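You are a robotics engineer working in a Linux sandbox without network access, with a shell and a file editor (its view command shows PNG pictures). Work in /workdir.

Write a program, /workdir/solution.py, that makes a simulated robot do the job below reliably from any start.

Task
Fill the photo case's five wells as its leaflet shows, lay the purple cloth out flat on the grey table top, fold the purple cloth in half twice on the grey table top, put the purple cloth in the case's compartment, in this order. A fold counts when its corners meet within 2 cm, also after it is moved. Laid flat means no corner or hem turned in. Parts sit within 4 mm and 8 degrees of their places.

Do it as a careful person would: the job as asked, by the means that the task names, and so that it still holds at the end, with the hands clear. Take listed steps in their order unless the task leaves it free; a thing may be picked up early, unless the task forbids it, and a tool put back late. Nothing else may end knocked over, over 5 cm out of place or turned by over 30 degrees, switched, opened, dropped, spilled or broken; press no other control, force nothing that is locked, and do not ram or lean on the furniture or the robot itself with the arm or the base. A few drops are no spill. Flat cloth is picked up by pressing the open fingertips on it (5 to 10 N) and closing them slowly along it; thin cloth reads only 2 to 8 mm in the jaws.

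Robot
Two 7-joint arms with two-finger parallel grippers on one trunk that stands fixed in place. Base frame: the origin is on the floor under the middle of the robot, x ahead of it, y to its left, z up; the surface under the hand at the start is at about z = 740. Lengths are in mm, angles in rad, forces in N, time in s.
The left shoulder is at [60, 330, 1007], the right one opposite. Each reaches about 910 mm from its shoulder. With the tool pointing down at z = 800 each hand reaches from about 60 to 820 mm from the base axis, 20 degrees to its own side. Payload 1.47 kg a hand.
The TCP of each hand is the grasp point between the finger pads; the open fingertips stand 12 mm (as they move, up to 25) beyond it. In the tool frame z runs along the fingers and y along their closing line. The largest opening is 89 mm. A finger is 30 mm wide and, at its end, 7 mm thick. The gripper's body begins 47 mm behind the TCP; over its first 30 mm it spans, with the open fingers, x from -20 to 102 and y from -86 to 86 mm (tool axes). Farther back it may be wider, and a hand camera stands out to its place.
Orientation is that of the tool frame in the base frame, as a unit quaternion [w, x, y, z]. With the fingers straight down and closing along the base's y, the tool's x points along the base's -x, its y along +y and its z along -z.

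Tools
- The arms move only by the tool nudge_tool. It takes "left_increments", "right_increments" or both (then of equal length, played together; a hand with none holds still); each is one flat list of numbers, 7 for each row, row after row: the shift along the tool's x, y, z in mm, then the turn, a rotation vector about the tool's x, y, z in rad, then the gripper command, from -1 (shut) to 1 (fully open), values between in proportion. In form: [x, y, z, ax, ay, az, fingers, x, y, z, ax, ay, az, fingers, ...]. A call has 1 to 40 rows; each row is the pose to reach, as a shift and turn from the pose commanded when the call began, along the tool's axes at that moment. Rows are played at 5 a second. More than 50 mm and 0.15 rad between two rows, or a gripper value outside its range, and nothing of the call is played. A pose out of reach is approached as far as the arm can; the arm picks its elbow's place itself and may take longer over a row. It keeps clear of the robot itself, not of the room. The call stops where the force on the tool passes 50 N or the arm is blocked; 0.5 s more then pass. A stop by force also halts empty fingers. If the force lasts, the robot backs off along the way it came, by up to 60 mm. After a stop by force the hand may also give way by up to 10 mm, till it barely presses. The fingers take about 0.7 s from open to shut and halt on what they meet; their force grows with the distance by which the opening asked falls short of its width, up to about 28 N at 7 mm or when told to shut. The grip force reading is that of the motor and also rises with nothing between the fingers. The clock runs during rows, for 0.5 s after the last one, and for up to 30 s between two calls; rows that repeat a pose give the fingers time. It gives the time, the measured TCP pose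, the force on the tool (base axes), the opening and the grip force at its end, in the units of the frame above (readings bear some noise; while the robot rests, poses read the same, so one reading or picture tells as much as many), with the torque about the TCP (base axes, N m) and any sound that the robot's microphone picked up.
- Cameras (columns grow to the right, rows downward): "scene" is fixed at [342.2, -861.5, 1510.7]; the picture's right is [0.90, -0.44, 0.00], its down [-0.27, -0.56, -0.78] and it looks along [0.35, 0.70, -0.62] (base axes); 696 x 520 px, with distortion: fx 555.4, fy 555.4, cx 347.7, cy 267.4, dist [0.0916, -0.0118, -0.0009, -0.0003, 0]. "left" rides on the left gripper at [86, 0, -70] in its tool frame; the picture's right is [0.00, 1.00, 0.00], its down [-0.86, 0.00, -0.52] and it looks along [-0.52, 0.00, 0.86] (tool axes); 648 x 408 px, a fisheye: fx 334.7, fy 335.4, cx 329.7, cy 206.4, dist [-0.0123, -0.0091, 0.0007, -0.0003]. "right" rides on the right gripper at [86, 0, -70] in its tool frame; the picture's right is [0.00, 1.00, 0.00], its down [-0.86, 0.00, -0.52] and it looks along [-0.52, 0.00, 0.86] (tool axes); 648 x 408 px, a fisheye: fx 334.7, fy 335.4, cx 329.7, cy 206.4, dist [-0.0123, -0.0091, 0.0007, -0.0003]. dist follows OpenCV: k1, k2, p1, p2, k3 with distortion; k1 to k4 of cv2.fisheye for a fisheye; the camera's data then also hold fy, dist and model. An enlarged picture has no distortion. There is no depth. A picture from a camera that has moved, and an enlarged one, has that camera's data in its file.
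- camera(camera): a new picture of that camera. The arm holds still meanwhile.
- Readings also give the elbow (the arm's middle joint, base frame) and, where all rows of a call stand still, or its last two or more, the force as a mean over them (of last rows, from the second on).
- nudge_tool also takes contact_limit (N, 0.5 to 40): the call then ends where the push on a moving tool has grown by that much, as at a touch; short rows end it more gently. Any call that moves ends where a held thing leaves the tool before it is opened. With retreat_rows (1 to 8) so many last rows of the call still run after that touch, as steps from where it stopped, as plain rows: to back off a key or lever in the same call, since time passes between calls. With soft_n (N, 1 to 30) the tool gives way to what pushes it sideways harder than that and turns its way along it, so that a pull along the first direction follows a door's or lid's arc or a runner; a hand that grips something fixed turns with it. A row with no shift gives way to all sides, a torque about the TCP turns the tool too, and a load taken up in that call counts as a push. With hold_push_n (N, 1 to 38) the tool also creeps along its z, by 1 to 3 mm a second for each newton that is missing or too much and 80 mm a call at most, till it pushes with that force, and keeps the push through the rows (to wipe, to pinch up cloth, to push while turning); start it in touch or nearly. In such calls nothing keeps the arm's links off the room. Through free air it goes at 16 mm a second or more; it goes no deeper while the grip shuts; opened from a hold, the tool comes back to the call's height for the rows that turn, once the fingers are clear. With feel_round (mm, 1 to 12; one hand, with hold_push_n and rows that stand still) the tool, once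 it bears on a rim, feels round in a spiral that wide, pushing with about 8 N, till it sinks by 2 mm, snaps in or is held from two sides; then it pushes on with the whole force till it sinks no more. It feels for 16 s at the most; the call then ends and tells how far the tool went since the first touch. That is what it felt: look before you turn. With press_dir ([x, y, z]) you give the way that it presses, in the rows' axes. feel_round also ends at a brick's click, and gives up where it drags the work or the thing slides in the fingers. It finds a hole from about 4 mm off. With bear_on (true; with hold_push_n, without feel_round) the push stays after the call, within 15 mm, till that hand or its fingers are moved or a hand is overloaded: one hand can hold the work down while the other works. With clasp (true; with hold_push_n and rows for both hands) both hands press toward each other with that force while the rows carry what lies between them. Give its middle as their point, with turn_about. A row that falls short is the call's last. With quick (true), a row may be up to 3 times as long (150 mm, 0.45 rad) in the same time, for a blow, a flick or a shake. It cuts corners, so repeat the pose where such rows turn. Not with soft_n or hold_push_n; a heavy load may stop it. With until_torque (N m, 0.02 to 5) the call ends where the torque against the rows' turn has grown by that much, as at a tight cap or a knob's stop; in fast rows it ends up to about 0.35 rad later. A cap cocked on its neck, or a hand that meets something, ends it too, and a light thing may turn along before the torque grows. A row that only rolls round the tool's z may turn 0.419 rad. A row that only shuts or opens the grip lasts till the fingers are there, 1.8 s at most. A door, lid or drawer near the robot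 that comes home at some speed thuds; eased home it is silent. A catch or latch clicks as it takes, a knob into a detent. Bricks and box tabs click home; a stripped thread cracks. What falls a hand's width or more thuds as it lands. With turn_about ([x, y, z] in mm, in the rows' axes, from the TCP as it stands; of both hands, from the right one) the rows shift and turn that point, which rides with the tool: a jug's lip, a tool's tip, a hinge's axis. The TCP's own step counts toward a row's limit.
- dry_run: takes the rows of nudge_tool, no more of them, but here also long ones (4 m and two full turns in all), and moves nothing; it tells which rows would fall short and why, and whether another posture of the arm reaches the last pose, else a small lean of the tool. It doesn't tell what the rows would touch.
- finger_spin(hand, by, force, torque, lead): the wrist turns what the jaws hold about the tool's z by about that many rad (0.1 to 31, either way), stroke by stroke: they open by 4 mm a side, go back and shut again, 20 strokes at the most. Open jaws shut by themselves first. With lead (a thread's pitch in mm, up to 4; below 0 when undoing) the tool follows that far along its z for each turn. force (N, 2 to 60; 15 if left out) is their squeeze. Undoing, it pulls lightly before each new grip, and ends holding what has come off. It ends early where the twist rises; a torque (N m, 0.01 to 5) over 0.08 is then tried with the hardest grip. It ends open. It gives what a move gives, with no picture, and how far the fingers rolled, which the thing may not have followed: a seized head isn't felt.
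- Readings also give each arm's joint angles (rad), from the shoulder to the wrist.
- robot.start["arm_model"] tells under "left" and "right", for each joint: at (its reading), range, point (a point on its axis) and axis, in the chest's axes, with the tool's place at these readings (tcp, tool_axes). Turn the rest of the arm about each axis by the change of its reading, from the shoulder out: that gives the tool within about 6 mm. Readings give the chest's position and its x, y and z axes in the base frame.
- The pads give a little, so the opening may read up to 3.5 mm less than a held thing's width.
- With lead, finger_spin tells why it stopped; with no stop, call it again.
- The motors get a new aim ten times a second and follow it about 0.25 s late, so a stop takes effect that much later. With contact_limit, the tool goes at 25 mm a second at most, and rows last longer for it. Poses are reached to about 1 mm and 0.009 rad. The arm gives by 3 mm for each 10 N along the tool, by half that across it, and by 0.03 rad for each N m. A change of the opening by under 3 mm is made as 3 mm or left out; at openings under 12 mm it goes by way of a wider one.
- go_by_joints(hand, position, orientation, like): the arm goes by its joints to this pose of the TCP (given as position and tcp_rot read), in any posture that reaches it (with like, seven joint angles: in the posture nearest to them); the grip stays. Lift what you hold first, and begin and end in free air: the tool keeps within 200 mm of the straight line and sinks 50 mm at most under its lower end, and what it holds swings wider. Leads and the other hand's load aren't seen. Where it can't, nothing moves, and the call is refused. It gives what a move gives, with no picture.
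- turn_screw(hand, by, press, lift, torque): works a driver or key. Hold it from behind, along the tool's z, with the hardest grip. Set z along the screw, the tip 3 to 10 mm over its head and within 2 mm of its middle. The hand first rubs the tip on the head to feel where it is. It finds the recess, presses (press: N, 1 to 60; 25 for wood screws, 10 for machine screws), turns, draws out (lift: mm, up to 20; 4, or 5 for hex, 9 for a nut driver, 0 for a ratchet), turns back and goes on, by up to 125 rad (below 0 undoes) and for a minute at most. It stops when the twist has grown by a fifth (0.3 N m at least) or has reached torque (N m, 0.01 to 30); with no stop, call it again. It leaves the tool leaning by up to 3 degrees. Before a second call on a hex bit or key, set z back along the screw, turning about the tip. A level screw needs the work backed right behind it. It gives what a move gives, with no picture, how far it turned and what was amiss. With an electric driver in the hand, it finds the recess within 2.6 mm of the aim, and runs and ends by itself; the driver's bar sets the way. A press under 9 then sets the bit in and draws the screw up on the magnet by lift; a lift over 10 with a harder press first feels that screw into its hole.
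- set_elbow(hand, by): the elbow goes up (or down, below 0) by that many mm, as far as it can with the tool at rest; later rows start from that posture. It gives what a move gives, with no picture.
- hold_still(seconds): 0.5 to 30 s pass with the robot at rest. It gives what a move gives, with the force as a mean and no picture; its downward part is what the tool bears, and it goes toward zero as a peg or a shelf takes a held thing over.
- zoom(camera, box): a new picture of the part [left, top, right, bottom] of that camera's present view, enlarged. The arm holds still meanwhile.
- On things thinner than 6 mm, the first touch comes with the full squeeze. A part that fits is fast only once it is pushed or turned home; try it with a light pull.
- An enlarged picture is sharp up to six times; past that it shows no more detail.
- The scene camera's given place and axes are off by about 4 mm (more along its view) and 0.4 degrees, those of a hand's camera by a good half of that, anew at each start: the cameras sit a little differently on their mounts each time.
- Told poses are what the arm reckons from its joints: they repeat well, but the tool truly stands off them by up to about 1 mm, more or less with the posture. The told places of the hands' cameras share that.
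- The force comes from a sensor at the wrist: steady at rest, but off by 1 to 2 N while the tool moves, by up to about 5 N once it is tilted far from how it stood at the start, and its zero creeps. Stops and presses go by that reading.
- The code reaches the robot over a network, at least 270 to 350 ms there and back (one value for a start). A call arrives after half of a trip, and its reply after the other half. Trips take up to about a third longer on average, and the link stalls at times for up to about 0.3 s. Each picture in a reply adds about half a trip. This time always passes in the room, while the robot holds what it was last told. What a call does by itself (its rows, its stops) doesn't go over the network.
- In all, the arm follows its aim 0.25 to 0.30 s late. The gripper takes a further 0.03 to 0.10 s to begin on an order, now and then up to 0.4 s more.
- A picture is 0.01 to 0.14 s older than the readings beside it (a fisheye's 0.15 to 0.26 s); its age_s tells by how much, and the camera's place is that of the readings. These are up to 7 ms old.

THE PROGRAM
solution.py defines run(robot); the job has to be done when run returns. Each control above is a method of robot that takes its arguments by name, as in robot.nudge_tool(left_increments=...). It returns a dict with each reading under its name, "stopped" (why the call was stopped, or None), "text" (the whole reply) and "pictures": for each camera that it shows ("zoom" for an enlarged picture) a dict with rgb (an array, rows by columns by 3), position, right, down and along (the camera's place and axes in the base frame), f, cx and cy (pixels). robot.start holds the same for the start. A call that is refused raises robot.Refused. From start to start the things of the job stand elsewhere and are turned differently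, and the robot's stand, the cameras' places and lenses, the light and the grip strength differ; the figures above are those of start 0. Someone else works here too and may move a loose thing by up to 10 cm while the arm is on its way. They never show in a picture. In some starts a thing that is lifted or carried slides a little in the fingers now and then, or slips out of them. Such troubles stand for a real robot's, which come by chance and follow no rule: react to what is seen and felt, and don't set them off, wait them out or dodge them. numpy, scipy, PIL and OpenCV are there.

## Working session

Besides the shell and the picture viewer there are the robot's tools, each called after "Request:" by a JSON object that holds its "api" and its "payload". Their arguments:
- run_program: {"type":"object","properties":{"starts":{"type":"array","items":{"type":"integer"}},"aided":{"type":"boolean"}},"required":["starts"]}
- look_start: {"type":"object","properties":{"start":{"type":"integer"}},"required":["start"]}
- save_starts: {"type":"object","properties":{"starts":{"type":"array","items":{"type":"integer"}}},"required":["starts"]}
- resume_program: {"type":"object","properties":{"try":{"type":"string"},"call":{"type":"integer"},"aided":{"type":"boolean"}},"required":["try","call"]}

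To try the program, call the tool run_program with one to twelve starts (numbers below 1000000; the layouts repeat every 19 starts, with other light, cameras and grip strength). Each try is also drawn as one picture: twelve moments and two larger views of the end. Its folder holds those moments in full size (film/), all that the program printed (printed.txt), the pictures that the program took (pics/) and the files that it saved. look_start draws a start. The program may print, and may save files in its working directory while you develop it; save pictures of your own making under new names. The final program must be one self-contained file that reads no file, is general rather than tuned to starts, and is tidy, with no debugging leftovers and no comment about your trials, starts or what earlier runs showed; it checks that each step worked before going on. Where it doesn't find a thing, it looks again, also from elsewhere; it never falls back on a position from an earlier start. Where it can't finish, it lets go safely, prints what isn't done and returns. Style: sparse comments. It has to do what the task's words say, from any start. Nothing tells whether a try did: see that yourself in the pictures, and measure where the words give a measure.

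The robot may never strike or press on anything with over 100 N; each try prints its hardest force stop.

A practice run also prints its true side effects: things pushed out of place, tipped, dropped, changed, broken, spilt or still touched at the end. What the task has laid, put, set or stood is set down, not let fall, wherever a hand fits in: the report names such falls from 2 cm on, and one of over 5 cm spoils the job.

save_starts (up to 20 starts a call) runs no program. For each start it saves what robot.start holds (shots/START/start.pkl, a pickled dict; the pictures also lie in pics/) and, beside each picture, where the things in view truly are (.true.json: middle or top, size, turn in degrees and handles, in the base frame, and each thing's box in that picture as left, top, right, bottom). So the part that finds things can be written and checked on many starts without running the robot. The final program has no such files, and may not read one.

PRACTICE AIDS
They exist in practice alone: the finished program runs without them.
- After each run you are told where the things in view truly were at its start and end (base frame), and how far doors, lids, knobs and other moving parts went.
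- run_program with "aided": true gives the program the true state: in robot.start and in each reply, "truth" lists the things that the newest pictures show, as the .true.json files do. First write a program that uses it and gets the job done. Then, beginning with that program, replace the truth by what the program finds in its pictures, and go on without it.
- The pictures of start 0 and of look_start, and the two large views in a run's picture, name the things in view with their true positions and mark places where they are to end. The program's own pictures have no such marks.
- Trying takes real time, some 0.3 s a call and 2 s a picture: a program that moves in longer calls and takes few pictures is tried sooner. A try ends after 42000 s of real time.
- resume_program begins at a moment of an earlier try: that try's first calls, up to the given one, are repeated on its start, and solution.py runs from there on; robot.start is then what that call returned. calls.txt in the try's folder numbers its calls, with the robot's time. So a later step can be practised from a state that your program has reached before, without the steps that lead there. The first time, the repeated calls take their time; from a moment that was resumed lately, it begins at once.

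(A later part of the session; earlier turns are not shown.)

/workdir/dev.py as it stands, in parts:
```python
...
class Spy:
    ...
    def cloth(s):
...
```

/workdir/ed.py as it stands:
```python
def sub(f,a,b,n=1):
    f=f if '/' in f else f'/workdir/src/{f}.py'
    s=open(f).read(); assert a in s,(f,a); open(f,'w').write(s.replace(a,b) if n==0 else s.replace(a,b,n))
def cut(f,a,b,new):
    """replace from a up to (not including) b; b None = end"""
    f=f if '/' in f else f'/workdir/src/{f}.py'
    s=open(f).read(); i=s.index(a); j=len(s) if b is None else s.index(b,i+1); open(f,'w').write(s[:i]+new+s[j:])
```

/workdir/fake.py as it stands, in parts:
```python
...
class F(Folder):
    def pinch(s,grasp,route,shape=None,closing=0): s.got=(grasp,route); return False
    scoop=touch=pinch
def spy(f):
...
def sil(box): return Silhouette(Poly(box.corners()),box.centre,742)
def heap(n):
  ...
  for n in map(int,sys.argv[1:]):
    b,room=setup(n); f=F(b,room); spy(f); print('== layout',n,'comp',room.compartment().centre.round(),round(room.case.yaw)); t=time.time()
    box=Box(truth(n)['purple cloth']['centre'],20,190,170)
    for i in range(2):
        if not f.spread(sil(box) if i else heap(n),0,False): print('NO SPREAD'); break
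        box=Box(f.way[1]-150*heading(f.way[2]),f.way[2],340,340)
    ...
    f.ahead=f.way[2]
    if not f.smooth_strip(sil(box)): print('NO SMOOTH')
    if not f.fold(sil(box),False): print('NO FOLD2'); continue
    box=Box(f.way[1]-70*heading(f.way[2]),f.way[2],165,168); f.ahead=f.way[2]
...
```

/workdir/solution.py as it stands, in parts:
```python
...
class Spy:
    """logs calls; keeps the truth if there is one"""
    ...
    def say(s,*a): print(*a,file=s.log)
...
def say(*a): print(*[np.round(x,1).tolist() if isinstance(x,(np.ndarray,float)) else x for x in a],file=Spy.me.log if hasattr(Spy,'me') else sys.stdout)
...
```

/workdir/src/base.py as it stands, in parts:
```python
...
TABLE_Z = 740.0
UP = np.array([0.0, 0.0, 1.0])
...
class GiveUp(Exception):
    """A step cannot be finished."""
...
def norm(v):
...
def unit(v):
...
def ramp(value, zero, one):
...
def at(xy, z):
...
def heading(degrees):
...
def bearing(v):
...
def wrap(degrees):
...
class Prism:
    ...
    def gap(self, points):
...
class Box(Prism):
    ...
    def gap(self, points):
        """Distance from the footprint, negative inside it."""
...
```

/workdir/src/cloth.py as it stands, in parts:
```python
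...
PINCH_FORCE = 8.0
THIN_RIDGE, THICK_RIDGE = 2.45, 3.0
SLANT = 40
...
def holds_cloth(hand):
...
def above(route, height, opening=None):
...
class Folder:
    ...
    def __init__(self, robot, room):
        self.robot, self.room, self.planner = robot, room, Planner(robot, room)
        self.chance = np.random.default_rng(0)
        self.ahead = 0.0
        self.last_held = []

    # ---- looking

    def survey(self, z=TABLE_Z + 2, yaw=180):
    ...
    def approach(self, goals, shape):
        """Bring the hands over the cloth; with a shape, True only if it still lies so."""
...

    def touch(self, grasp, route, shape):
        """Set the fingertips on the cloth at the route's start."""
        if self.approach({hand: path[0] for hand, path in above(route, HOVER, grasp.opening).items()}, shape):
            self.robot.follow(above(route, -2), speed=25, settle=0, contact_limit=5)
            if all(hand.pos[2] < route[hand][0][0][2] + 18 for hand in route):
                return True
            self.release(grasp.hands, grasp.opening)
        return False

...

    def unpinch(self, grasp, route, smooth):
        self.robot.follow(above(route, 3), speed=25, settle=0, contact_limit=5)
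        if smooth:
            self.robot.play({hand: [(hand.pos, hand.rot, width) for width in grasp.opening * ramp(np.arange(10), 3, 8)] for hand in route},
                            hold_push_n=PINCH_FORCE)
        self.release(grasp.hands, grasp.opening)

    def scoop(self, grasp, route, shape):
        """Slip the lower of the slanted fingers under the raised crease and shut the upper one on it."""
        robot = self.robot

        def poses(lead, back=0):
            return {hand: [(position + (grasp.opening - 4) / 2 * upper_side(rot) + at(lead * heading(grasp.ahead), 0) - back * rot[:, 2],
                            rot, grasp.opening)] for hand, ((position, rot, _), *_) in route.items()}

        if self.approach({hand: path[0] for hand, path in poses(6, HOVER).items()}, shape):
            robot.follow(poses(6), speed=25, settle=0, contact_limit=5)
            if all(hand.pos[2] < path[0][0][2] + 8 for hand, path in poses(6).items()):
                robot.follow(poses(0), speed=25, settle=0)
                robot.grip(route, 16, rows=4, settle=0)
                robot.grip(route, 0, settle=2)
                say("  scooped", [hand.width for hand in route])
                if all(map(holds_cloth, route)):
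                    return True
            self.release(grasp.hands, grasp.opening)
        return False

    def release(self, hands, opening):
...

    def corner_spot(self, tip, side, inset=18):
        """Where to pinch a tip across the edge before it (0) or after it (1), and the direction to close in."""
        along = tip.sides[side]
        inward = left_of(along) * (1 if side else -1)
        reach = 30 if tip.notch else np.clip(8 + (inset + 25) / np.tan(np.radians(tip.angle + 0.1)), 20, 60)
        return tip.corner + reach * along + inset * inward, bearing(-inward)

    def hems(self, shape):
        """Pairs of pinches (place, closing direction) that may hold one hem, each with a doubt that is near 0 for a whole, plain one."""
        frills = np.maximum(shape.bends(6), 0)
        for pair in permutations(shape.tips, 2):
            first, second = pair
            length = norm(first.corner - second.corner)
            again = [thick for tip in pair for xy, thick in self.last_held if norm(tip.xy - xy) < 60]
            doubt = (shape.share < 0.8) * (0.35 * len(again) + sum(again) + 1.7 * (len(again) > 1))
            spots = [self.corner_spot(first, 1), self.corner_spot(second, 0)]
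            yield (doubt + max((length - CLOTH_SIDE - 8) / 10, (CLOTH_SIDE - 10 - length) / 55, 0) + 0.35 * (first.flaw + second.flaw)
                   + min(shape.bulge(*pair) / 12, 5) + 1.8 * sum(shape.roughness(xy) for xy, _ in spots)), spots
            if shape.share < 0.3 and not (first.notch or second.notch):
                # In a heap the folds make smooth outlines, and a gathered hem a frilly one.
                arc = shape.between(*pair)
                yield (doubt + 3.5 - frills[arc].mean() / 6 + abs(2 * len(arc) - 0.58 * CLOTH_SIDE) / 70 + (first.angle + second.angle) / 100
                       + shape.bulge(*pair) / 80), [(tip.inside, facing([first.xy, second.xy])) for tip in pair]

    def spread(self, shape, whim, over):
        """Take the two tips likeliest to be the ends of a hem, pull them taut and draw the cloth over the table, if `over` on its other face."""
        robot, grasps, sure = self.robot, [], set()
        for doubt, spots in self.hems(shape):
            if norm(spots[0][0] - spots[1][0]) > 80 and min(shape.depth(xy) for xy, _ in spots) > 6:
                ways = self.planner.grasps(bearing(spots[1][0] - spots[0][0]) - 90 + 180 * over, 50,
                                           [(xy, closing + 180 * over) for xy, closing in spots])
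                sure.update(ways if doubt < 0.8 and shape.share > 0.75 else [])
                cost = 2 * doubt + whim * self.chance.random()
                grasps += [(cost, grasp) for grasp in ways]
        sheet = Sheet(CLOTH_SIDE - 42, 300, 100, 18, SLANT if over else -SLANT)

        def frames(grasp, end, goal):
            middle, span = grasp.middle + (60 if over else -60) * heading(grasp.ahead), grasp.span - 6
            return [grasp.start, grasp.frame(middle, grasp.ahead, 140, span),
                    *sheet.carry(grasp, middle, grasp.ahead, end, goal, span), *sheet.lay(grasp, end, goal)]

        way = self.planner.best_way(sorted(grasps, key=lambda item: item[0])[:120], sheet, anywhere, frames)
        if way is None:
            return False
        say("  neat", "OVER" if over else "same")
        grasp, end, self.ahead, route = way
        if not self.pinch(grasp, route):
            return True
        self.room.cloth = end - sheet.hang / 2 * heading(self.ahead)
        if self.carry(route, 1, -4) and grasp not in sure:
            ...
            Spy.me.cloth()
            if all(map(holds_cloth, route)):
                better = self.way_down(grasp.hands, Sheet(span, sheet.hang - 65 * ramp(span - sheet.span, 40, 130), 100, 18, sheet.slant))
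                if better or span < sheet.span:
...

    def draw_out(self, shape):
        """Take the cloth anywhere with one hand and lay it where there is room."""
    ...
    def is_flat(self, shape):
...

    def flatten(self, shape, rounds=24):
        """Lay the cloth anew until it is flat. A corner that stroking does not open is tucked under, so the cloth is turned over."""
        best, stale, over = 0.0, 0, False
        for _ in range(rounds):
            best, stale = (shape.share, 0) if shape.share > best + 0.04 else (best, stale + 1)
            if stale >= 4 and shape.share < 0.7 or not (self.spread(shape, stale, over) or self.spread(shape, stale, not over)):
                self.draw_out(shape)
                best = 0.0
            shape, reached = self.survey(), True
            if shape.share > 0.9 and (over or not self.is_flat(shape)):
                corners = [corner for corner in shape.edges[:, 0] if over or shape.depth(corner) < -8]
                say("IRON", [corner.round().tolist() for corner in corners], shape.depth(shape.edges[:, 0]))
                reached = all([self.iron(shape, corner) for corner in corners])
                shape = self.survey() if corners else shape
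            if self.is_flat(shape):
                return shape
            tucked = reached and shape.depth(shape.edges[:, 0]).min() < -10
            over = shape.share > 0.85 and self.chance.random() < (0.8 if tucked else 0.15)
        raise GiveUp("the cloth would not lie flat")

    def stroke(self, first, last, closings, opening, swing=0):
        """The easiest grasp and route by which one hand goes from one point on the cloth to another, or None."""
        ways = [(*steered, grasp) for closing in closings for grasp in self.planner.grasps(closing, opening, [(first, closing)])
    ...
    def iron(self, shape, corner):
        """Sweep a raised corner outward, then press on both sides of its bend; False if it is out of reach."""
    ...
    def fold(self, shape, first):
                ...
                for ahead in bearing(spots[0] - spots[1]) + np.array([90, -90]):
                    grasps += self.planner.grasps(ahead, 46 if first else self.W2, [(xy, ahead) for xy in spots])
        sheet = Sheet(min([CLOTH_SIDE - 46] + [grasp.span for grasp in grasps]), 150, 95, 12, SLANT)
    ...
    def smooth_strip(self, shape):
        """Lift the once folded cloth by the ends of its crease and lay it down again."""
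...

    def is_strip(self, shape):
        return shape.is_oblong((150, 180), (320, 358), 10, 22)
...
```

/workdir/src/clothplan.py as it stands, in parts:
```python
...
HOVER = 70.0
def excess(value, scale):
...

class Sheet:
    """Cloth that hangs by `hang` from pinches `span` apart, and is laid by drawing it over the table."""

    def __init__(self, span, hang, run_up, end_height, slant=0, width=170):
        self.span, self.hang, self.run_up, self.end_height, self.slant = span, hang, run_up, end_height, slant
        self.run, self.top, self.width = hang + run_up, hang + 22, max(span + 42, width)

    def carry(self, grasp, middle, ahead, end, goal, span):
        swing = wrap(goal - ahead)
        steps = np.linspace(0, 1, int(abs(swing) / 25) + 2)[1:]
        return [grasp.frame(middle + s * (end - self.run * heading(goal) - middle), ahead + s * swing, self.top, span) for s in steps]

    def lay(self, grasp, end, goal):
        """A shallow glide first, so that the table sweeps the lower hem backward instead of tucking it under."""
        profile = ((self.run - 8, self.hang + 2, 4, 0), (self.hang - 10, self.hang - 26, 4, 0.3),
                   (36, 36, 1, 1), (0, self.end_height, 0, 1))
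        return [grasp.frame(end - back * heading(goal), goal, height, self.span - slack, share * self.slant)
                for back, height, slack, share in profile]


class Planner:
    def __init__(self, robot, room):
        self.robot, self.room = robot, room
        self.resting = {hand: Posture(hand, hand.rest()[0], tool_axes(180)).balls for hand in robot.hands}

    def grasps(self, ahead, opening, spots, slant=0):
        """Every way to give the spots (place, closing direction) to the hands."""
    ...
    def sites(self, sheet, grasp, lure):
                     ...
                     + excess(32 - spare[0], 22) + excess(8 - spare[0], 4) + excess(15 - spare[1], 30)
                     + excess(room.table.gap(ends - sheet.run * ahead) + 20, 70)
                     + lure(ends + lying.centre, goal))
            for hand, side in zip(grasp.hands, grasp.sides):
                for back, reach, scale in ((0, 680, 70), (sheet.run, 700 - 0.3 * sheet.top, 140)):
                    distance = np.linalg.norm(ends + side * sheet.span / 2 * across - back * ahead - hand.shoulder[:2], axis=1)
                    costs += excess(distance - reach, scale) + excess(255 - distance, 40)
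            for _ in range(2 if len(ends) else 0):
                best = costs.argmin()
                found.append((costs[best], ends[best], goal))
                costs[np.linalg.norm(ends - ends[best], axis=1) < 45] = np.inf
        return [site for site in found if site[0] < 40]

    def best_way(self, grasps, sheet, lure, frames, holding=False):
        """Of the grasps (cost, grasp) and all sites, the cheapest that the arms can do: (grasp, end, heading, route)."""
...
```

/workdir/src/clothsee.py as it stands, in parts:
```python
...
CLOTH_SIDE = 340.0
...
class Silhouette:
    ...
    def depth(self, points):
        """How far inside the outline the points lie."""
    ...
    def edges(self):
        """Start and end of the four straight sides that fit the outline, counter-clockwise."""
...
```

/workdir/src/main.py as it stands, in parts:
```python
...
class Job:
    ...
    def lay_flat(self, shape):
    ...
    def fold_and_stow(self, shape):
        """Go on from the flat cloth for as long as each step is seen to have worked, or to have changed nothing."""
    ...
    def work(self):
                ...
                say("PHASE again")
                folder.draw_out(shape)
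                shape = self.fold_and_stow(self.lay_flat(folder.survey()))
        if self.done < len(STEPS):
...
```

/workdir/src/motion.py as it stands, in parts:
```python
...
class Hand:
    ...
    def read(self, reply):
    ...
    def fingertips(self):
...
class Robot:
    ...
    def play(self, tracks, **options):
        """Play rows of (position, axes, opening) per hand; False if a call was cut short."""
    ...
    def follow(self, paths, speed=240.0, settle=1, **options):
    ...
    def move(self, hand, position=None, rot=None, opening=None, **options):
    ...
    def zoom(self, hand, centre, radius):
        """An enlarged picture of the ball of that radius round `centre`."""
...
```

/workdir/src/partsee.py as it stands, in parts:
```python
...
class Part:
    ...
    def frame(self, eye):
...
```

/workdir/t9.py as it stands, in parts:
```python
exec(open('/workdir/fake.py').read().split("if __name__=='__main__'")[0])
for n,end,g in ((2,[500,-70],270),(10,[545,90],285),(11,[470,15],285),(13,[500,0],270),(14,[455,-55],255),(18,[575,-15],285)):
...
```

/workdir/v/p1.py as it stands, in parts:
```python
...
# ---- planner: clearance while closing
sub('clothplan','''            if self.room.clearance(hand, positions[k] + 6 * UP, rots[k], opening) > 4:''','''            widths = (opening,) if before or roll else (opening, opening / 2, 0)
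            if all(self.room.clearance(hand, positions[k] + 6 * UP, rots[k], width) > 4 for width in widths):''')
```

```bash
cd /workdir && cp -r src v/src_054 && cat > v/p66.py <<'EOF'
from ed import *
cut('clothplan','class Sheet:','class Planner:','''class Sheet:
    """Cloth that hangs by `hang` from pinches `span` apart and is laid by drawing it over the table, or up over its `brink`."""

    def __init__(self, span, hang, run_up, end_height, slant=0, brink=None):
        self.span, self.hang, self.run_up, self.end_height, self.slant, self.brink = span, hang, run_up, end_height, slant, brink
        self.run, self.top, self.width = hang + run_up, hang + 18, max(span + 42, 170)

    def scraped(self, goal):
        return self.brink is not None and goal == 0

    def carry(self, grasp, middle, ahead, end, goal, span):
        swing, last = wrap(goal - ahead), np.array([self.brink + 70, end[1]]) if self.scraped(goal) else end - self.run * heading(goal)
        steps = np.linspace(0, 1, int(abs(swing) / 25) + 2)[1:]
        return [grasp.frame(middle + s * (last - middle), ahead + s * swing, self.top, span) for s in steps]

    def lay(self, grasp, end, goal):
        """The table's edge, or else a shallow glide, sweeps the lower hem backward instead of tucking it under."""
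        if self.scraped(goal):
            first = [(end[0] - self.brink + 32, height, 4, 0) for height in (self.top, self.hang - 110)]
        else:
            first = [(self.run - 8, self.hang + 8, 4, 0), (self.hang - 15, self.hang - 18, 4, 0.3)]
        return [grasp.frame(end - back * heading(goal), goal, height, self.span - slack, share * self.slant)
                for back, height, slack, share in (*first, (36, 36, 1, 1), (0, self.end_height, 0, 1))]


''')
sub('clothplan','''                     + excess(room.table.gap(ends - sheet.run * ahead) + 20, 70)
                     + lure(ends + lying.centre, goal))
            for hand, side in zip(grasp.hands, grasp.sides):
                for back, reach, scale in ((0, 680, 70), (sheet.run, 700 - 0.3 * sheet.top, 140)):
                    distance = np.linalg.norm(ends + side * sheet.span / 2 * across - back * ahead - hand.shoulder[:2], axis=1)
                    costs += excess(distance - reach, scale) + excess(255 - distance, 40)
''','''                     + lure(ends + lying.centre, goal))
            if sheet.scraped(goal):
                starts, near = ends * [0, 1] + [sheet.brink - 32, 0], 170
                costs += excess(ends[:, 0] - sheet.brink - sheet.run, 100)
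            else:
                starts, near = ends - sheet.run * ahead, 255
                costs += excess(room.table.gap(starts) + 20, 70) + (sheet.brink is not None) * (3 + excess(abs(wrap(goal)) - 60, 70))
            for hand, side in zip(grasp.hands, grasp.sides):
                for middles, low, high, scale in ((ends, 255, 680, 70), (starts, near, 700 - 0.3 * sheet.top, 140)):
                    distance = np.linalg.norm(middles + side * sheet.span / 2 * across - hand.shoulder[:2], axis=1)
                    costs += excess(distance - high, scale) + excess(low - distance, 40)
''')
sub('cloth','''    W2 = 48

''','')
cut('cloth','    def touch(','    def unpinch(','''    def touch(self, grasp, route, shape, hands=None):
        """Set the fingertips, or only those of some hands, on the cloth at the route's start."""
        if self.approach({hand: path[0] for hand, path in above(route, HOVER, grasp.opening).items()}, shape):
            if self.lower({hand: route[hand] for hand in hands or route}):
                return True
            self.release(grasp.hands, grasp.opening)
        return False

    def lower(self, route):
        self.robot.follow(above(route, -2), speed=25, settle=0, contact_limit=5)
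        return all(hand.pos[2] < poses[0][0][2] + 18 for hand, poses in route.items())

    def gather(self, hands, opening, least=0):
        """Press the open fingertips on the cloth and close them along it."""
        openings = [opening] * 3 + [*np.arange(opening - 8, max(least + 2, 14), -8), least, least]
        self.robot.play({hand: [(hand.pos, hand.rot, width) for width in openings] for hand in hands}, hold_push_n=PINCH_FORCE)

    def pinch(self, grasp, route, shape=None):
        """Pinch the cloth up and try the hold."""
        if self.touch(grasp, route, shape):
            self.gather(route, grasp.opening)
            say("  pinched", [hand.width for hand in route])
            Spy.me.cloth()
            if all(map(holds_cloth, route)) and self.robot.follow(above(route, 18), speed=90) and all(map(holds_cloth, route)):
                say("  lifted", [hand.width for hand in route])
                return True
            self.unpinch(route, grasp.opening)
        return False

    def bite(self, hand, opening):
        """Gather the arched layers, and shut on them only when the fingertips have left the table."""
        self.gather([hand], opening, 16)
        self.robot.play({hand: [(hand.pos + 11 * min(row / 2, 1) * UP, hand.rot, 16 * (row < 4)) for row in range(1, 8)]})

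    def pinch_doubled(self, grasp, route, shape):
        """Raise the crease first: both layers then arch at the open edge, where the other hand takes them."""
        robot, (edge, crease) = self.robot, grasp.hands
        if not self.touch(grasp, route, shape, [crease]):
            return False
        self.gather([crease], grasp.opening)
        robot.move(crease, crease.pos + 45 * UP + 5 * unit(at(edge.pos - crease.pos, 0)), speed=60)
        for _ in range(3):
            say("  TUNNEL", crease.width, robot.zoom(edge, at(edge.fingertips(), TABLE_Z + 10), 60) and Spy.me.n)
            Spy.me.cloth()
            if not (holds_cloth(crease) and self.lower({edge: route[edge]})):
                break
            self.bite(edge, grasp.opening)
            robot.follow(above({edge: route[edge]}, 45), speed=60)
            say("  PIC", edge.width, robot.zoom(edge, edge.fingertips() - 22 * UP, 60) and Spy.me.n)
            Spy.me.cloth()
            if holds_cloth(edge) and edge.width > THIN_RIDGE:
                return True
            self.unpinch({edge: route[edge]}, grasp.opening, True)
        self.unpinch({crease: route[crease]}, grasp.opening, True)
        return False

''')
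cut('cloth','    def unpinch(','    def scoop(','''    def unpinch(self, route, opening, smooth=False):
        self.robot.follow(above(route, 3), speed=25, settle=0, contact_limit=5)
        if smooth:
            self.robot.play({hand: [(hand.pos, hand.rot, width) for width in opening * ramp(np.arange(10), 3, 8)] for hand in route},
                            hold_push_n=PINCH_FORCE)
        self.release(list(route), opening)

''')
sub('cloth','THIN_RIDGE, THICK_RIDGE = 2.45, 3.0','THIN_RIDGE, THICK_RIDGE = 2.55, 3.0')
sub('cloth','def hems(self, shape):','def hems(self, shape, inset):')
sub('cloth','spots = [self.corner_spot(first, 1), self.corner_spot(second, 0)]','spots = [self.corner_spot(first, 1, inset), self.corner_spot(second, 0, inset)]')
sub('cloth','def corner_spot(self, tip, side, inset=18):','def corner_spot(self, tip, side, inset):')
sub('cloth','def spread(self, shape, whim, over):','def spread(self, shape, whim, over, inset):')
sub('cloth','self.hems(shape):','self.hems(shape, inset):')
sub('cloth','sheet = Sheet(CLOTH_SIDE - 42, 300, 100, 18, SLANT if over else -SLANT)','''brink = self.room.table.centre[0] - self.room.table.half[0]
        sheet = Sheet(CLOTH_SIDE - 42, 328 - inset, 90, 18, SLANT if over else -SLANT, brink)''')
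sub('cloth','100, 18, sheet.slant))','90, 18, sheet.slant, brink))')
sub('cloth','''say("  neat", "OVER" if over else "same")''','''say("  neat", "OVER" if over else "same" if inset < 30 else "deep", way[2])''')
cut('cloth','    def flatten(','    def stroke(','''    def flatten(self, shape, rounds=24):
        """Lay the cloth anew until it is flat. Pinches well inside a doubled edge take its top layer alone."""
        best, stale, over = 0.0, 0, False
        for _ in range(rounds):
            best, stale = (shape.share, 0) if shape.share > best + 0.04 else (best, stale + 1)
            inset = 45 if self.doubled or stale % 2 and shape.share < 0.7 else 18
            if (stale >= 4 and shape.share < 0.7 or self.doubled and shape.share < 0.35
                    or not (self.spread(shape, stale, over, inset) or self.spread(shape, stale, not over, inset))):
                self.draw_out(shape)
                best = 0.0
            shape, self.doubled = self.survey(), False
            if shape.share > 0.9 and not self.is_flat(shape):
                corners = [corner for corner in shape.edges[:, 0] if shape.depth(corner) < -8]
                say("IRON", [corner.round().tolist() for corner in corners], shape.depth(shape.edges[:, 0]))
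                if any([self.iron(shape, corner) for corner in corners]):
                    shape = self.survey()
            if self.is_flat(shape):
                return shape
            over = shape.share > 0.85 and stale % 3 == 2
        raise GiveUp("the cloth would not lie flat")

''')
sub('cloth','''        self.last_held = []

    # ---- looking''','''        self.last_held, self.doubled = [], False

    # ---- looking''')
cut('cloth','                    grasps += self.planner.grasps(ahead, 46 if first','    def is_strip(','''                    grasps += [grasp for grasp in self.planner.grasps(ahead, 46 if first else 48, [(xy, ahead) for xy in spots])
                               if first or heading(grasp.start[0][1]) @ (spots[1] - spots[0]) > 0]
        sheet = Sheet(min([CLOTH_SIDE - 46] + [grasp.span for grasp in grasps]), 157, 90, 12, SLANT)

        def frames(grasp, end, goal):
            return [grasp.start, grasp.frame(grasp.middle, grasp.ahead, sheet.top, min(grasp.span, sheet.span - 2)),
                    *sheet.carry(grasp, grasp.middle, grasp.ahead, end, goal, sheet.span - 2), *sheet.lay(grasp, end, goal)]

        way = self.planner.best_way([(0, grasp) for grasp in grasps], sheet, self.lure_strip if first else self.lure_packet, frames)
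        if way and (self.pinch if first else self.pinch_doubled)(way[0], way[3], shape):
            _, end, self.ahead, route = way
            self.room.cloth, self.doubled = end - sheet.hang / 2 * heading(self.ahead), True
            self.lay(route, 1, 32)
        return bool(way)

''')
sub('main','''                folder.draw_out(shape)
                shape = self.fold_and_stow(self.lay_flat(folder.survey()))''','''                shape = self.fold_and_stow(self.lay_flat(shape))''')
EOF
PYTHONPATH=. python3 v/p66.py && python3 - <<'EOF'
import re
s=open('/workdir/fake.py').read()
s=s.replace("    if not f.smooth_strip(sil(box)): print('NO SMOOTH')\n","").replace("scoop=touch=pinch","scoop=touch=pinch_doubled=pinch").replace("heap(n),0,False)","heap(n),0,False,18)").replace("for i in range(2):","for i in range(3):").replace("round(room.case.yaw));","round(room.case.yaw),'brink',round(room.table.centre[0]-398),'left',round(room.table.centre[1]+460));")
s=s.replace("if not f.spread(sil(box) if i else heap(n),0,False,18)","f.hems=(lambda sh,ins,a=f.way[2]+180*(i==1): [(d+5*(abs(wrap(bearing(sp[1][0]-sp[0][0])-90-a))>45),sp) for d,sp in Folder.hems(f,sh,ins)]) if i else f.hems\n        if not f.spread(sil(box) if i else heap(n),0,False,18)")
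open('/workdir/fake.py','w').write(s)
EOF
(timeout 560 python3 fake.py 0 1 2 3 4 5 6 7 8 9 > v/fa.txt 2>&1 &  timeout 560 python3 fake.py 10 11 12 13 14 15 16 17 18 > v/fb.txt 2>&1; wait); cat v/fa.txt v/fb.txt | grep -v -e diagonals -e true -e neat | sed -e 's/, /,/g' | cut -c1-170
```

```text
== layout 0 comp [ 617. -127.] 6 brink 301 left 450
  way 7.3 [('r',[497.0,132.0],105),('l',[479.0,240.0],-75)] 10 -> [650.0,190.0] 0 [[0,0,0,0,0,20,30],[10,10,10,10,10,19,34]]
  way 8.6 [('l',[349.0,339.0],270),('r',[349.0,41.0],270)] -180 -> [485.0,375.0] 105 [[0,0,0,0,10,32,20,11,20,40],[0,0,0,0,0,0,0,2,20,40]]
  way 8.6 [('l',[629.0,415.0],195),('r',[340.0,338.0],195)] -255 -> [485.0,375.0] 105 [[0,0,32,20,11,20,40],[10,10,10,10,6,20,40]]
  way 1.5 [('l',[667.0,269.0],-165),('r',[380.0,192.0],-165)] -75 -> [500.0,35.0] 270 [[0,0,0,0,2,20,36],[0,0,10,10,12,20,40]]
  way 3.6 [('l',[500.0,165.0],-90),('r',[500.0,41.0],90)] 0 -> [545.0,80.0] 300 [[0,0,0,0,0,0,2,20,30],[0,0,0,32,45,45,43,41,40]]
  stow 0.3 right -60 [[555.0,64.0,767.0],[628.0,-63.0,827.0],[626.0,-214.0,781.0]] [40,40,40,40,40,40,40,40,40,40,40]
  30.9s
== layout 1 comp [ 627. -297.] -8 brink 301 left 300
  way 8.7 [('r',[491.0,-71.0],126),('l',[445.0,30.0],-54)] 24 -> [650.0,110.0] 0 [[0,0,0,0,0,20,30],[10,10,10,10,10,8,24]]
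  way 7.1 [('l',[349.0,259.0],270),('r',[349.0,-39.0],270)] -180 -> [485.0,270.0] 90 [[0,0,0,0,10,32,20,11,20,40],[0,0,0,0,0,0,0,2,20,32]]
  way 6.3 [('l',[634.0,271.0],180),('r',[336.0,271.0],180)] 90 -> [485.0,270.0] 90 [[0,0,32,20,11,20,40],[0,0,0,0,2,20,32]]
  way 1.4 [('r',[485.0,-28.0],-90),('l',[485.0,268.0],-270)] -180 -> [440.0,45.0] 180 [[0,0,0,0,2,24,32],[0,0,0,0,2,24,32]]
  way 4.4 [('r',[570.0,45.0],-180),('l',[446.0,45.0],0)] -90 -> [575.0,-75.0] 285 [[10,10,10,10,12,30,46],[10,10,10,10,8,5,8]]
  stow 0.3 right -75 [[580.0,-94.0,767.0],[658.0,-229.0,828.0],[615.0,-383.0,781.0]] [40,40,40,40,40,40,40,40,40,40,40]
  28.1s
== layout 2 comp [ 535. -250.] 9 brink 251 left 350
  way 6.9 [('r',[446.0,-19.0],117),('l',[405.0,91.0],-63)] 20 -> [635.0,135.0] 0 [[0,0,0,0,0,20,20],[0,10,10,10,10,8,24]]
  way 5.6 [('l',[334.0,284.0],270),('r',[334.0,-14.0],270)] -180 -> [440.0,315.0] 90 [[0,0,0,0,0,10,10,6,20,40],[0,0,0,0,0,0,0,2,20,32]]
  way 4.6 [('l',[589.0,316.0],180),('r',[291.0,316.0],180)] 90 -> [440.0,315.0] 90 [[0,0,10,10,6,20,40],[0,0,0,0,2,20,32]]
  way 0.9 [('r',[440.0,17.0],90),('l',[440.0,313.0],90)] 0 -> [560.0,80.0] 0 [[0,0,0,0,2,20,30],[0,0,0,0,2,20,40]]
  way 2.8 [('l',[430.0,80.0],360),('r',[554.0,80.0],180)] 270 -> [485.0,-40.0] 285 [[10,10,10,10,6,24,34],[10,10,10,10,19,34,36]]
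  stow 0.0 right -75 [[490.0,-59.0,767.0],[532.0,-194.0,827.0],[549.0,-336.0,781.0]] [40,40,40,40,40,40,40,40,40,40,40]
  28.6s
== layout 3 comp [503. -14.] 64 brink 201 left 450
  way 37.0 [('r',[426.0,157.0],-67),('l',[402.0,253.0],-67)] 14 -> [785.0,150.0] 330 [[0,10,10,32,20,11,24,58],[32,32,32,20,10,12,20,40]]
  way 44.0 [('l',[599.0,430.0],240),('r',[449.0,171.0],240)] -210 -> [515.0,305.0] 150 [[0,0,58,58,35,19,40],[0,0,32,32,28,19,40]]
  way 44.0 [('l',[588.0,435.0],240),('r',[439.0,176.0],240)] -210 -> [515.0,305.0] 150 [[0,0,58,58,35,19,40],[0,0,32,32,28,19,40]]
NO FOLD1
== layout 4 comp [ 576. -157.] -3 brink 201 left 450
  way 9.6 [('r',[458.0,165.0],104),('l',[451.0,284.0],-76)] 3 -> [590.0,260.0] 0 [[0,0,0,10,10,8,20],[0,10,10,0,20,8,24]]
  way 6.3 [('l',[289.0,409.0],270),('r',[289.0,111.0],270)] -180 -> [380.0,380.0] 105 [[0,0,0,0,0,10,10,2,20,40],[0,0,0,0,0,0,0,2,20,40]]
  way 5.6 [('l',[524.0,420.0],195),('r',[235.0,343.0],195)] -255 -> [380.0,380.0] 105 [[0,0,10,10,2,20,40],[0,0,0,0,2,20,40]]
  way 1.9 [('r',[457.0,92.0],-75),('l',[380.0,379.0],-255)] -165 -> [365.0,160.0] 180 [[0,0,0,0,2,20,40],[0,0,0,0,2,8,34]]
  way 3.9 [('l',[495.0,160.0],-180),('r',[371.0,160.0],-180)] -90 -> [515.0,60.0] 285 [[20,20,20,20,17,19,19],[0,10,10,10,11,24,40]]
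  stow 0.2 right -75 [[520.0,41.0,767.0],[597.0,-90.0,828.0],[571.0,-244.0,781.0]] [40,40,40,40,40,40,40,40,40,40,40]
  34.4s
== layout 5 comp [372. -53.] 100 brink 201 left 450
  way 10.6 [('r',[422.0,149.0],103),('l',[417.0,266.0],-77)] 2 -> [590.0,265.0] 0 [[0,0,0,10,10,8,20],[0,10,10,10,20,8,24]]
  way 10.8 [('l',[289.0,414.0],90),('r',[289.0,116.0],270)] -180 -> [290.0,265.0] 180 [[0,0,10,10,2,20,40],[0,0,32,32,11,20,40]]
  way 10.8 [('l',[289.0,414.0],90),('r',[289.0,116.0],270)] -180 -> [290.0,265.0] 180 [[0,0,10,10,2,20,40],[0,0,32,32,11,20,40]]
  way 1.4 [('l',[588.0,264.0],-180),('r',[292.0,265.0],-180)] -90 -> [425.0,130.0] 285 [[0,0,0,0,2,20,40],[0,10,0,0,2,20,40]]
  way 5.1 [('l',[391.0,256.0],-75),('r',[424.0,135.0],-75)] 15 -> [380.0,165.0] 300 [[20,20,20,20,20,20,11,19,34],[0,0,0,0,10,10,16,24,32]]
  stow 2.4 left -60 [[388.0,151.0,769.0],[363.0,3.0,829.0],[392.0,-126.0,789.0]] [32,32,32,32,32,32,32,32,32,32,19]
  38.7s
== layout 6 comp [ 568. -209.] -14 brink 251 left 400
  way 10.0 [('r',[477.0,38.0],137),('l',[389.0,142.0],137)] 40 -> [635.0,155.0] 0 [[20,20,20,20,10,10,8,20],[0,0,0,0,0,0,8,24]]
  way 6.9 [('l',[334.0,304.0],270),('r',[334.0,6.0],270)] -180 -> [485.0,355.0] 90 [[0,0,0,0,0,20,20,11,20,40],[0,0,0,0,0,0,0,2,20,30]]
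  way 11.4 [('r',[636.0,55.0],-90),('l',[636.0,354.0],90)] 0 -> [635.0,155.0] 0 [[0,0,0,0,0,20,40],[0,0,0,0,0,8,24]]
  way 1.5 [('r',[485.0,7.0],-90),('l',[485.0,303.0],-270)] -180 -> [395.0,135.0] 195 [[0,0,10,10,12,32,32],[0,0,0,0,2,24,32]]
  way 4.4 [('l',[521.0,169.0],-165),('r',[400.0,136.0],-165)] -75 -> [515.0,25.0] 285 [[20,20,20,20,17,19,19],[0,0,10,10,11,24,32]]
  stow 0.5 right -75 [[520.0,6.0,767.0],[608.0,-134.0,829.0],[547.0,-293.0,781.0]] [40,40,40,40,40,40,40,40,40,40,40]
  28.8s
== layout 7 comp [485. -70.] 44 brink 201 left 450
  way 10.3 [('r',[444.0,146.0],112),('l',[411.0,260.0],-68)] 16 -> [590.0,270.0] 0 [[0,0,0,10,10,8,20],[0,10,10,0,20,8,24]]
  way 11.7 [('l',[289.0,419.0],90),('r',[289.0,121.0],270)] -180 -> [290.0,270.0] 180 [[0,0,10,10,2,20,40],[0,0,32,32,22,19,40]]
  way 11.7 [('l',[289.0,419.0],90),('r',[289.0,121.0],270)] -180 -> [290.0,270.0] 180 [[0,0,10,10,2,20,40],[0,0,32,32,22,19,40]]
  way 1.8 [('l',[588.0,269.0],-180),('r',[292.0,270.0],-180)] -90 -> [425.0,115.0] 285 [[0,0,0,0,2,20,40],[0,10,0,0,2,20,40]]
  way 4.2 [('l',[391.0,241.0],-75),('r',[424.0,120.0],105)] 15 -> [380.0,115.0] 300 [[0,0,0,0,0,0,2,20,30],[0,0,0,32,58,58,44,40,40]]
  stow 0.1 right -60 [[388.0,101.0,769.0],[432.0,-39.0,827.0],[546.0,-132.0,781.0]] [32,40,40,40,40,40,40,40,40,40,40]
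  28.0s
== layout 8 comp [ 507. -162.] 179 brink 301 left 450
  way 7.5 [('r',[499.0,126.0],107),('l',[477.0,247.0],-73)] 11 -> [650.0,150.0] 0 [[0,0,0,0,0,20,30],[0,10,10,10,10,24,24]]
  way 7.0 [('l',[349.0,299.0],270),('r',[349.0,1.0],270)] -180 -> [485.0,355.0] 90 [[0,0,0,0,0,20,20,11,20,40],[0,0,0,0,0,0,0,2,20,30]]
  way 11.4 [('r',[636.0,55.0],-90),('l',[636.0,354.0],90)] 0 -> [650.0,150.0] 0 [[0,0,0,0,0,20,40],[0,0,0,0,0,8,24]]
  way 1.6 [('r',[500.0,2.0],-90),('l',[500.0,298.0],-270)] -180 -> [350.0,145.0] 180 [[0,0,0,0,2,20,40],[0,0,0,0,2,8,34]]
  way 3.1 [('r',[480.0,145.0],-180),('l',[356.0,145.0],0)] -90 -> [455.0,45.0] 285 [[10,10,20,20,22,36,46],[0,0,0,0,2,8,24]]
  stow 0.2 right -75 [[459.0,29.0,769.0],[525.0,-102.0,827.0],[505.0,-249.0,781.0]] [32,40,40,40,40,40,40,40,40,40,40]
  31.4s
== layout 9 comp [ 479. -286.] 16 brink 201 left 300
  way 7.6 [('r',[454.0,1.0],122),('l',[410.0,104.0],-58)] 23 -> [605.0,60.0] 0 [[10,10,10,10,10,20,20],[0,0,0,0,0,8,24]]
  way 6.4 [('l',[304.0,209.0],270),('r',[304.0,-89.0],270)] -180 -> [455.0,265.0] 90 [[0,0,0,0,10,20,20,11,20,40],[0,0,0,0,0,0,0,2,20,32]]
  way 5.5 [('l',[604.0,266.0],180),('r',[306.0,266.0],180)] 90 -> [455.0,265.0] 90 [[0,0,20,20,11,20,40],[0,0,0,0,2,20,32]]
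  way 0.7 [('r',[455.0,-33.0],90),('l',[455.0,263.0],90)] 0 -> [530.0,45.0] 0 [[0,0,0,0,2,20,40],[0,0,0,0,2,20,40]]
  way 2.5 [('l',[400.0,45.0],360),('r',[524.0,45.0],180)] 270 -> [410.0,-40.0] 285 [[10,10,10,10,6,24,34],[10,10,10,10,16,24,40]]
  stow 0.0 right -75 [[415.0,-59.0,767.0],[459.0,-213.0,829.0],[502.0,-370.0,781.0]] [40,40,40,40,40,40,40,40,40,40,40]
  28.9s
== layout 10 comp [588. -97.] 93 brink 251 left 400
  way 16.1 [('r',[361.0,-86.0],-134),('l',[472.0,57.0],-134)] -38 -> [605.0,210.0] 0 [[0,0,0,0,0,0,20,40],[0,0,0,0,0,0,8,34]]
  way 9.9 [('l',[304.0,359.0],90),('r',[304.0,61.0],270)] -180 -> [305.0,210.0] 180 [[0,0,10,10,2,20,40],[0,0,32,32,8,8,40]]
  way 9.9 [('l',[304.0,359.0],90),('r',[304.0,61.0],270)] -180 -> [305.0,210.0] 180 [[0,0,10,10,2,20,40],[0,0,32,32,8,8,40]]
  way 1.7 [('l',[603.0,209.0],-180),('r',[307.0,210.0],-180)] -90 -> [440.0,65.0] 270 [[0,0,10,10,2,20,40],[0,10,0,0,2,20,32]]
  way 3.9 [('l',[440.0,195.0],-90),('r',[440.0,71.0],90)] 0 -> [515.0,115.0] 300 [[0,0,0,0,0,0,2,20,40],[0,0,10,32,45,45,43,41,36]]
  stow 4.4 left -60 [[525.0,99.0,767.0],[593.0,-22.0,836.0],[583.0,-168.0,791.0]] [40,40,36,34,24,19,19,19,19,21,21]
  36.9s
== layout 11 comp [ 544. -153.] 22 brink 251 left 400
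  way 7.2 [('r',[513.0,142.0],110),('l',[488.0,256.0],-70)] 12 -> [635.0,190.0] 0 [[0,0,0,0,0,20,20],[0,10,10,10,10,8,24]]
  way 8.0 [('l',[334.0,339.0],270),('r',[334.0,41.0],270)] -180 -> [425.0,335.0] 105 [[0,0,0,0,0,20,20,11,20,40],[0,0,0,0,0,0,0,2,20,40]]
  way 7.3 [('l',[569.0,375.0],195),('r',[280.0,298.0],195)] -255 -> [425.0,335.0] 105 [[0,0,20,20,11,20,40],[0,0,0,0,2,20,40]]
  way 1.6 [('r',[502.0,47.0],-75),('l',[425.0,334.0],-255)] -165 -> [335.0,115.0] 195 [[0,0,0,0,2,24,32],[0,0,0,0,2,24,44]]
  way 2.9 [('l',[461.0,149.0],-165),('r',[340.0,116.0],-165)] -75 -> [455.0,45.0] 285 [[20,20,20,20,17,19,34],[0,0,10,10,11,32,40]]
  stow 0.0 right -75 [[460.0,26.0,767.0],[522.0,-102.0,827.0],[577.0,-234.0,781.0]] [40,40,40,40,40,40,40,40,40,40,40]
  31.3s
== layout 12 comp [ 633. -222.] 3 brink 251 left 400
  way 7.3 [('r',[449.0,100.0],120),('l',[405.0,211.0],-60)] 21 -> [635.0,130.0] 0 [[0,0,0,0,0,20,20],[0,10,10,10,0,8,24]]
  way 5.5 [('l',[334.0,279.0],270),('r',[334.0,-19.0],270)] -180 -> [440.0,320.0] 90 [[0,0,0,0,0,10,10,6,20,40],[0,0,0,0,0,0,0,2,20,32]]
  way 4.6 [('l',[589.0,321.0],180),('r',[291.0,321.0],180)] 90 -> [440.0,320.0] 90 [[0,0,10,10,6,20,40],[0,0,0,0,2,20,32]]
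  way 1.0 [('r',[440.0,21.0],90),('l',[440.0,318.0],90)] 0 -> [560.0,85.0] 0 [[0,0,0,0,2,20,30],[0,0,0,0,2,20,40]]
  way 4.3 [('l',[430.0,85.0],360),('r',[554.0,85.0],180)] 270 -> [575.0,-15.0] 285 [[10,10,10,10,11,19,35],[10,10,20,20,19,40,40]]
  stow 0.1 right -75 [[580.0,-34.0,767.0],[644.0,-163.0,827.0],[638.0,-309.0,781.0]] [40,40,40,40,40,40,40,40,40,40,40]
  27.9s
== layout 13 comp [ 493. -184.] -4 brink 201 left 450
  way 9.8 [('r',[452.0,116.0],123),('l',[414.0,211.0],-57)] 22 -> [590.0,260.0] 0 [[10,10,10,10,10,8,20],[0,0,0,0,20,8,24]]
  way 5.6 [('l',[289.0,409.0],270),('r',[289.0,111.0],270)] -180 -> [395.0,370.0] 105 [[0,0,0,0,0,10,10,2,20,40],[0,0,0,0,0,0,0,2,20,40]]
  way 4.9 [('l',[539.0,410.0],195),('r',[250.0,333.0],195)] -255 -> [395.0,370.0] 105 [[0,0,10,10,2,20,40],[0,0,0,0,2,20,40]]
  way 1.5 [('r',[472.0,82.0],-75),('l',[395.0,369.0],-255)] -165 -> [350.0,135.0] 180 [[0,0,0,0,2,20,40],[0,0,0,0,2,8,24]]
  way 3.0 [('r',[480.0,135.0],-180),('l',[356.0,135.0],0)] -90 -> [485.0,20.0] 270 [[10,10,20,20,21,36,36],[0,0,10,10,11,24,41]]
  stow 0.0 right -90 [[485.0,4.0,769.0],[503.0,-134.0,826.0],[487.0,-271.0,781.0]] [32,40,40,40,40,40,40,40,40,40,40]
  33.3s
== layout 14 comp [ 472. -239.] -1 brink 201 left 400
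  way 8.0 [('r',[408.0,89.0],112),('l',[393.0,197.0],-68)] 8 -> [605.0,75.0] 0 [[10,10,10,10,10,20,20],[0,0,0,0,10,24,24]]
  way 5.8 [('l',[304.0,224.0],270),('r',[304.0,-74.0],270)] -180 -> [395.0,285.0] 90 [[0,0,0,0,0,10,10,2,20,40],[0,0,0,0,0,0,0,2,20,36]]
  way 4.7 [('l',[544.0,286.0],180),('r',[246.0,286.0],180)] 90 -> [395.0,285.0] 90 [[0,0,10,10,2,20,40],[0,0,0,0,2,20,36]]
  way 1.2 [('r',[395.0,-13.0],-90),('l',[395.0,283.0],-90)] 0 -> [560.0,75.0] 0 [[0,0,0,0,2,20,20],[0,0,0,0,2,20,40]]
  way 2.7 [('l',[430.0,75.0],360),('r',[554.0,75.0],180)] 270 -> [455.0,-25.0] 270 [[10,10,10,10,11,24,36],[10,10,10,10,12,24,41]]
  stow 0.0 right -90 [[455.0,-44.0,767.0],[478.0,-184.0,826.0],[470.0,-326.0,781.0]] [40,40,40,40,40,40,40,40,40,40,40]
  36.3s
== layout 15 comp [ 410. -112.] 163 brink 201 left 450
  way 8.8 [('r',[411.0,173.0],112),('l',[379.0,280.0],-68)] 17 -> [590.0,260.0] 0 [[10,10,10,10,10,8,20],[0,0,0,0,20,8,24]]
  way 6.9 [('l',[289.0,409.0],90),('r',[289.0,111.0],90)] -180 -> [290.0,245.0] 165 [[0,0,10,10,2,20,40],[0,0,10,10,2,20,40]]
  way 6.8 [('l',[327.0,390.0],255),('r',[250.0,101.0],255)] -195 -> [290.0,245.0] 165 [[0,0,10,10,2,20,40],[0,0,10,10,2,20,40]]
  way 1.8 [('r',[396.0,63.0],-105),('l',[473.0,350.0],75)] -15 -> [455.0,105.0] 285 [[0,0,0,0,0,0,2,20,30],[0,0,0,0,10,10,12,20,40]]
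  way 5.8 [('l',[421.0,231.0],-75),('r',[454.0,110.0],-75)] 15 -> [380.0,115.0] 285 [[20,20,20,20,20,20,20,11,19,34],[0,0,0,0,0,10,10,16,32,32]]
  stow 0.5 right -75 [[385.0,96.0,767.0],[454.0,-45.0,828.0],[385.0,-195.0,781.0]] [40,40,40,40,40,40,40,40,40,40,40]
  34.9s
== layout 16 comp [561. -71.] 84 brink 251 left 450
  way 8.9 [('r',[464.0,191.0],112),('l',[452.0,287.0],-68)] 7 -> [605.0,250.0] 0 [[0,10,10,10,10,8,20],[10,10,10,10,10,24,34]]
  way 10.0 [('l',[304.0,399.0],90),('r',[304.0,101.0],270)] -180 -> [290.0,250.0] 180 [[0,0,10,10,2,20,40],[0,0,32,32,11,20,40]]
  way 10.1 [('l',[289.0,399.0],90),('r',[289.0,101.0],270)] -180 -> [290.0,250.0] 180 [[0,0,10,10,2,20,40],[0,0,32,32,11,20,40]]
  way 2.0 [('l',[588.0,249.0],-180),('r',[292.0,250.0],-180)] -90 -> [485.0,105.0] 285 [[0,0,0,0,2,20,30],[0,10,0,0,2,20,40]]
  way 5.5 [('l',[451.0,231.0],-75),('r',[484.0,110.0],-75)] 15 -> [440.0,150.0] 300 [[20,20,20,20,20,20,17,19,34],[0,0,0,0,10,10,11,24,40]]
  stow 2.4 right -60 [[450.0,134.0,767.0],[452.0,-71.0,829.0],[641.0,-84.0,787.0]] [40,40,40,40,40,40,40,40,41,41,24]
  35.4s
== layout 17 comp [612. -88.] 12 brink 250 left 500
  way 8.0 [('r',[543.0,119.0],128),('l',[474.0,228.0],-52)] 33 -> [605.0,225.0] 0 [[0,0,0,0,0,0,20,20],[0,0,0,0,0,0,8,24]]
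  way 7.0 [('l',[304.0,374.0],270),('r',[304.0,76.0],270)] -180 -> [440.0,405.0] 105 [[0,0,0,0,0,20,20,11,20,40],[0,0,0,0,0,0,0,2,20,40]]
  way 12.4 [('r',[374.0,75.0],-165),('l',[662.0,152.0],15)] -75 -> [605.0,225.0] 0 [[0,0,0,0,0,0,0,0,20,40],[0,0,0,0,0,0,0,0,8,24]]
  way 1.5 [('r',[307.0,225.0],180),('l',[603.0,225.0],180)] 270 -> [440.0,70.0] 270 [[0,0,10,10,12,32,32],[0,10,10,10,2,20,40]]
  way 3.3 [('l',[440.0,200.0],-90),('r',[440.0,76.0],90)] 0 -> [500.0,105.0] 300 [[0,0,0,0,0,0,2,20,30],[0,0,10,32,45,45,43,41,40]]
  stow 0.2 right -60 [[510.0,89.0,767.0],[615.0,-20.0,828.0],[630.0,-173.0,781.0]] [40,40,40,40,40,40,40,40,40,40,40]
  28.5s
== layout 18 comp [ 615. -196.] 9 brink 351 left 400
  way 8.6 [('r',[547.0,34.0],110),('l',[505.0,174.0],-70)] 16 -> [695.0,130.0] 0 [[0,0,0,0,0,20,30],[0,0,0,0,0,8,20]]
  way 8.1 [('l',[394.0,279.0],270),('r',[394.0,-19.0],270)] -180 -> [545.0,335.0] 90 [[0,0,0,0,10,32,32,17,24,40],[0,0,0,0,0,0,0,6,20,40]]
  way 9.1 [('l',[694.0,336.0],180),('r',[396.0,336.0],180)] 90 -> [545.0,335.0] 90 [[10,10,32,32,11,20,40],[20,10,10,10,6,20,40]]
  way 1.5 [('r',[545.0,37.0],-90),('l',[545.0,333.0],-270)] -180 -> [395.0,105.0] 180 [[0,0,0,0,2,20,40],[0,0,0,0,2,8,24]]
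  way 3.6 [('r',[525.0,104.0],-180),('l',[401.0,104.0],0)] -90 -> [545.0,5.0] 285 [[0,0,20,20,22,36,40],[10,10,10,10,6,8,19]]
  stow 0.1 right -75 [[549.0,-11.0,769.0],[616.0,-139.0,827.0],[629.0,-282.0,781.0]] [32,40,40,40,40,40,40,40,40,40,40]
  32.8s
```

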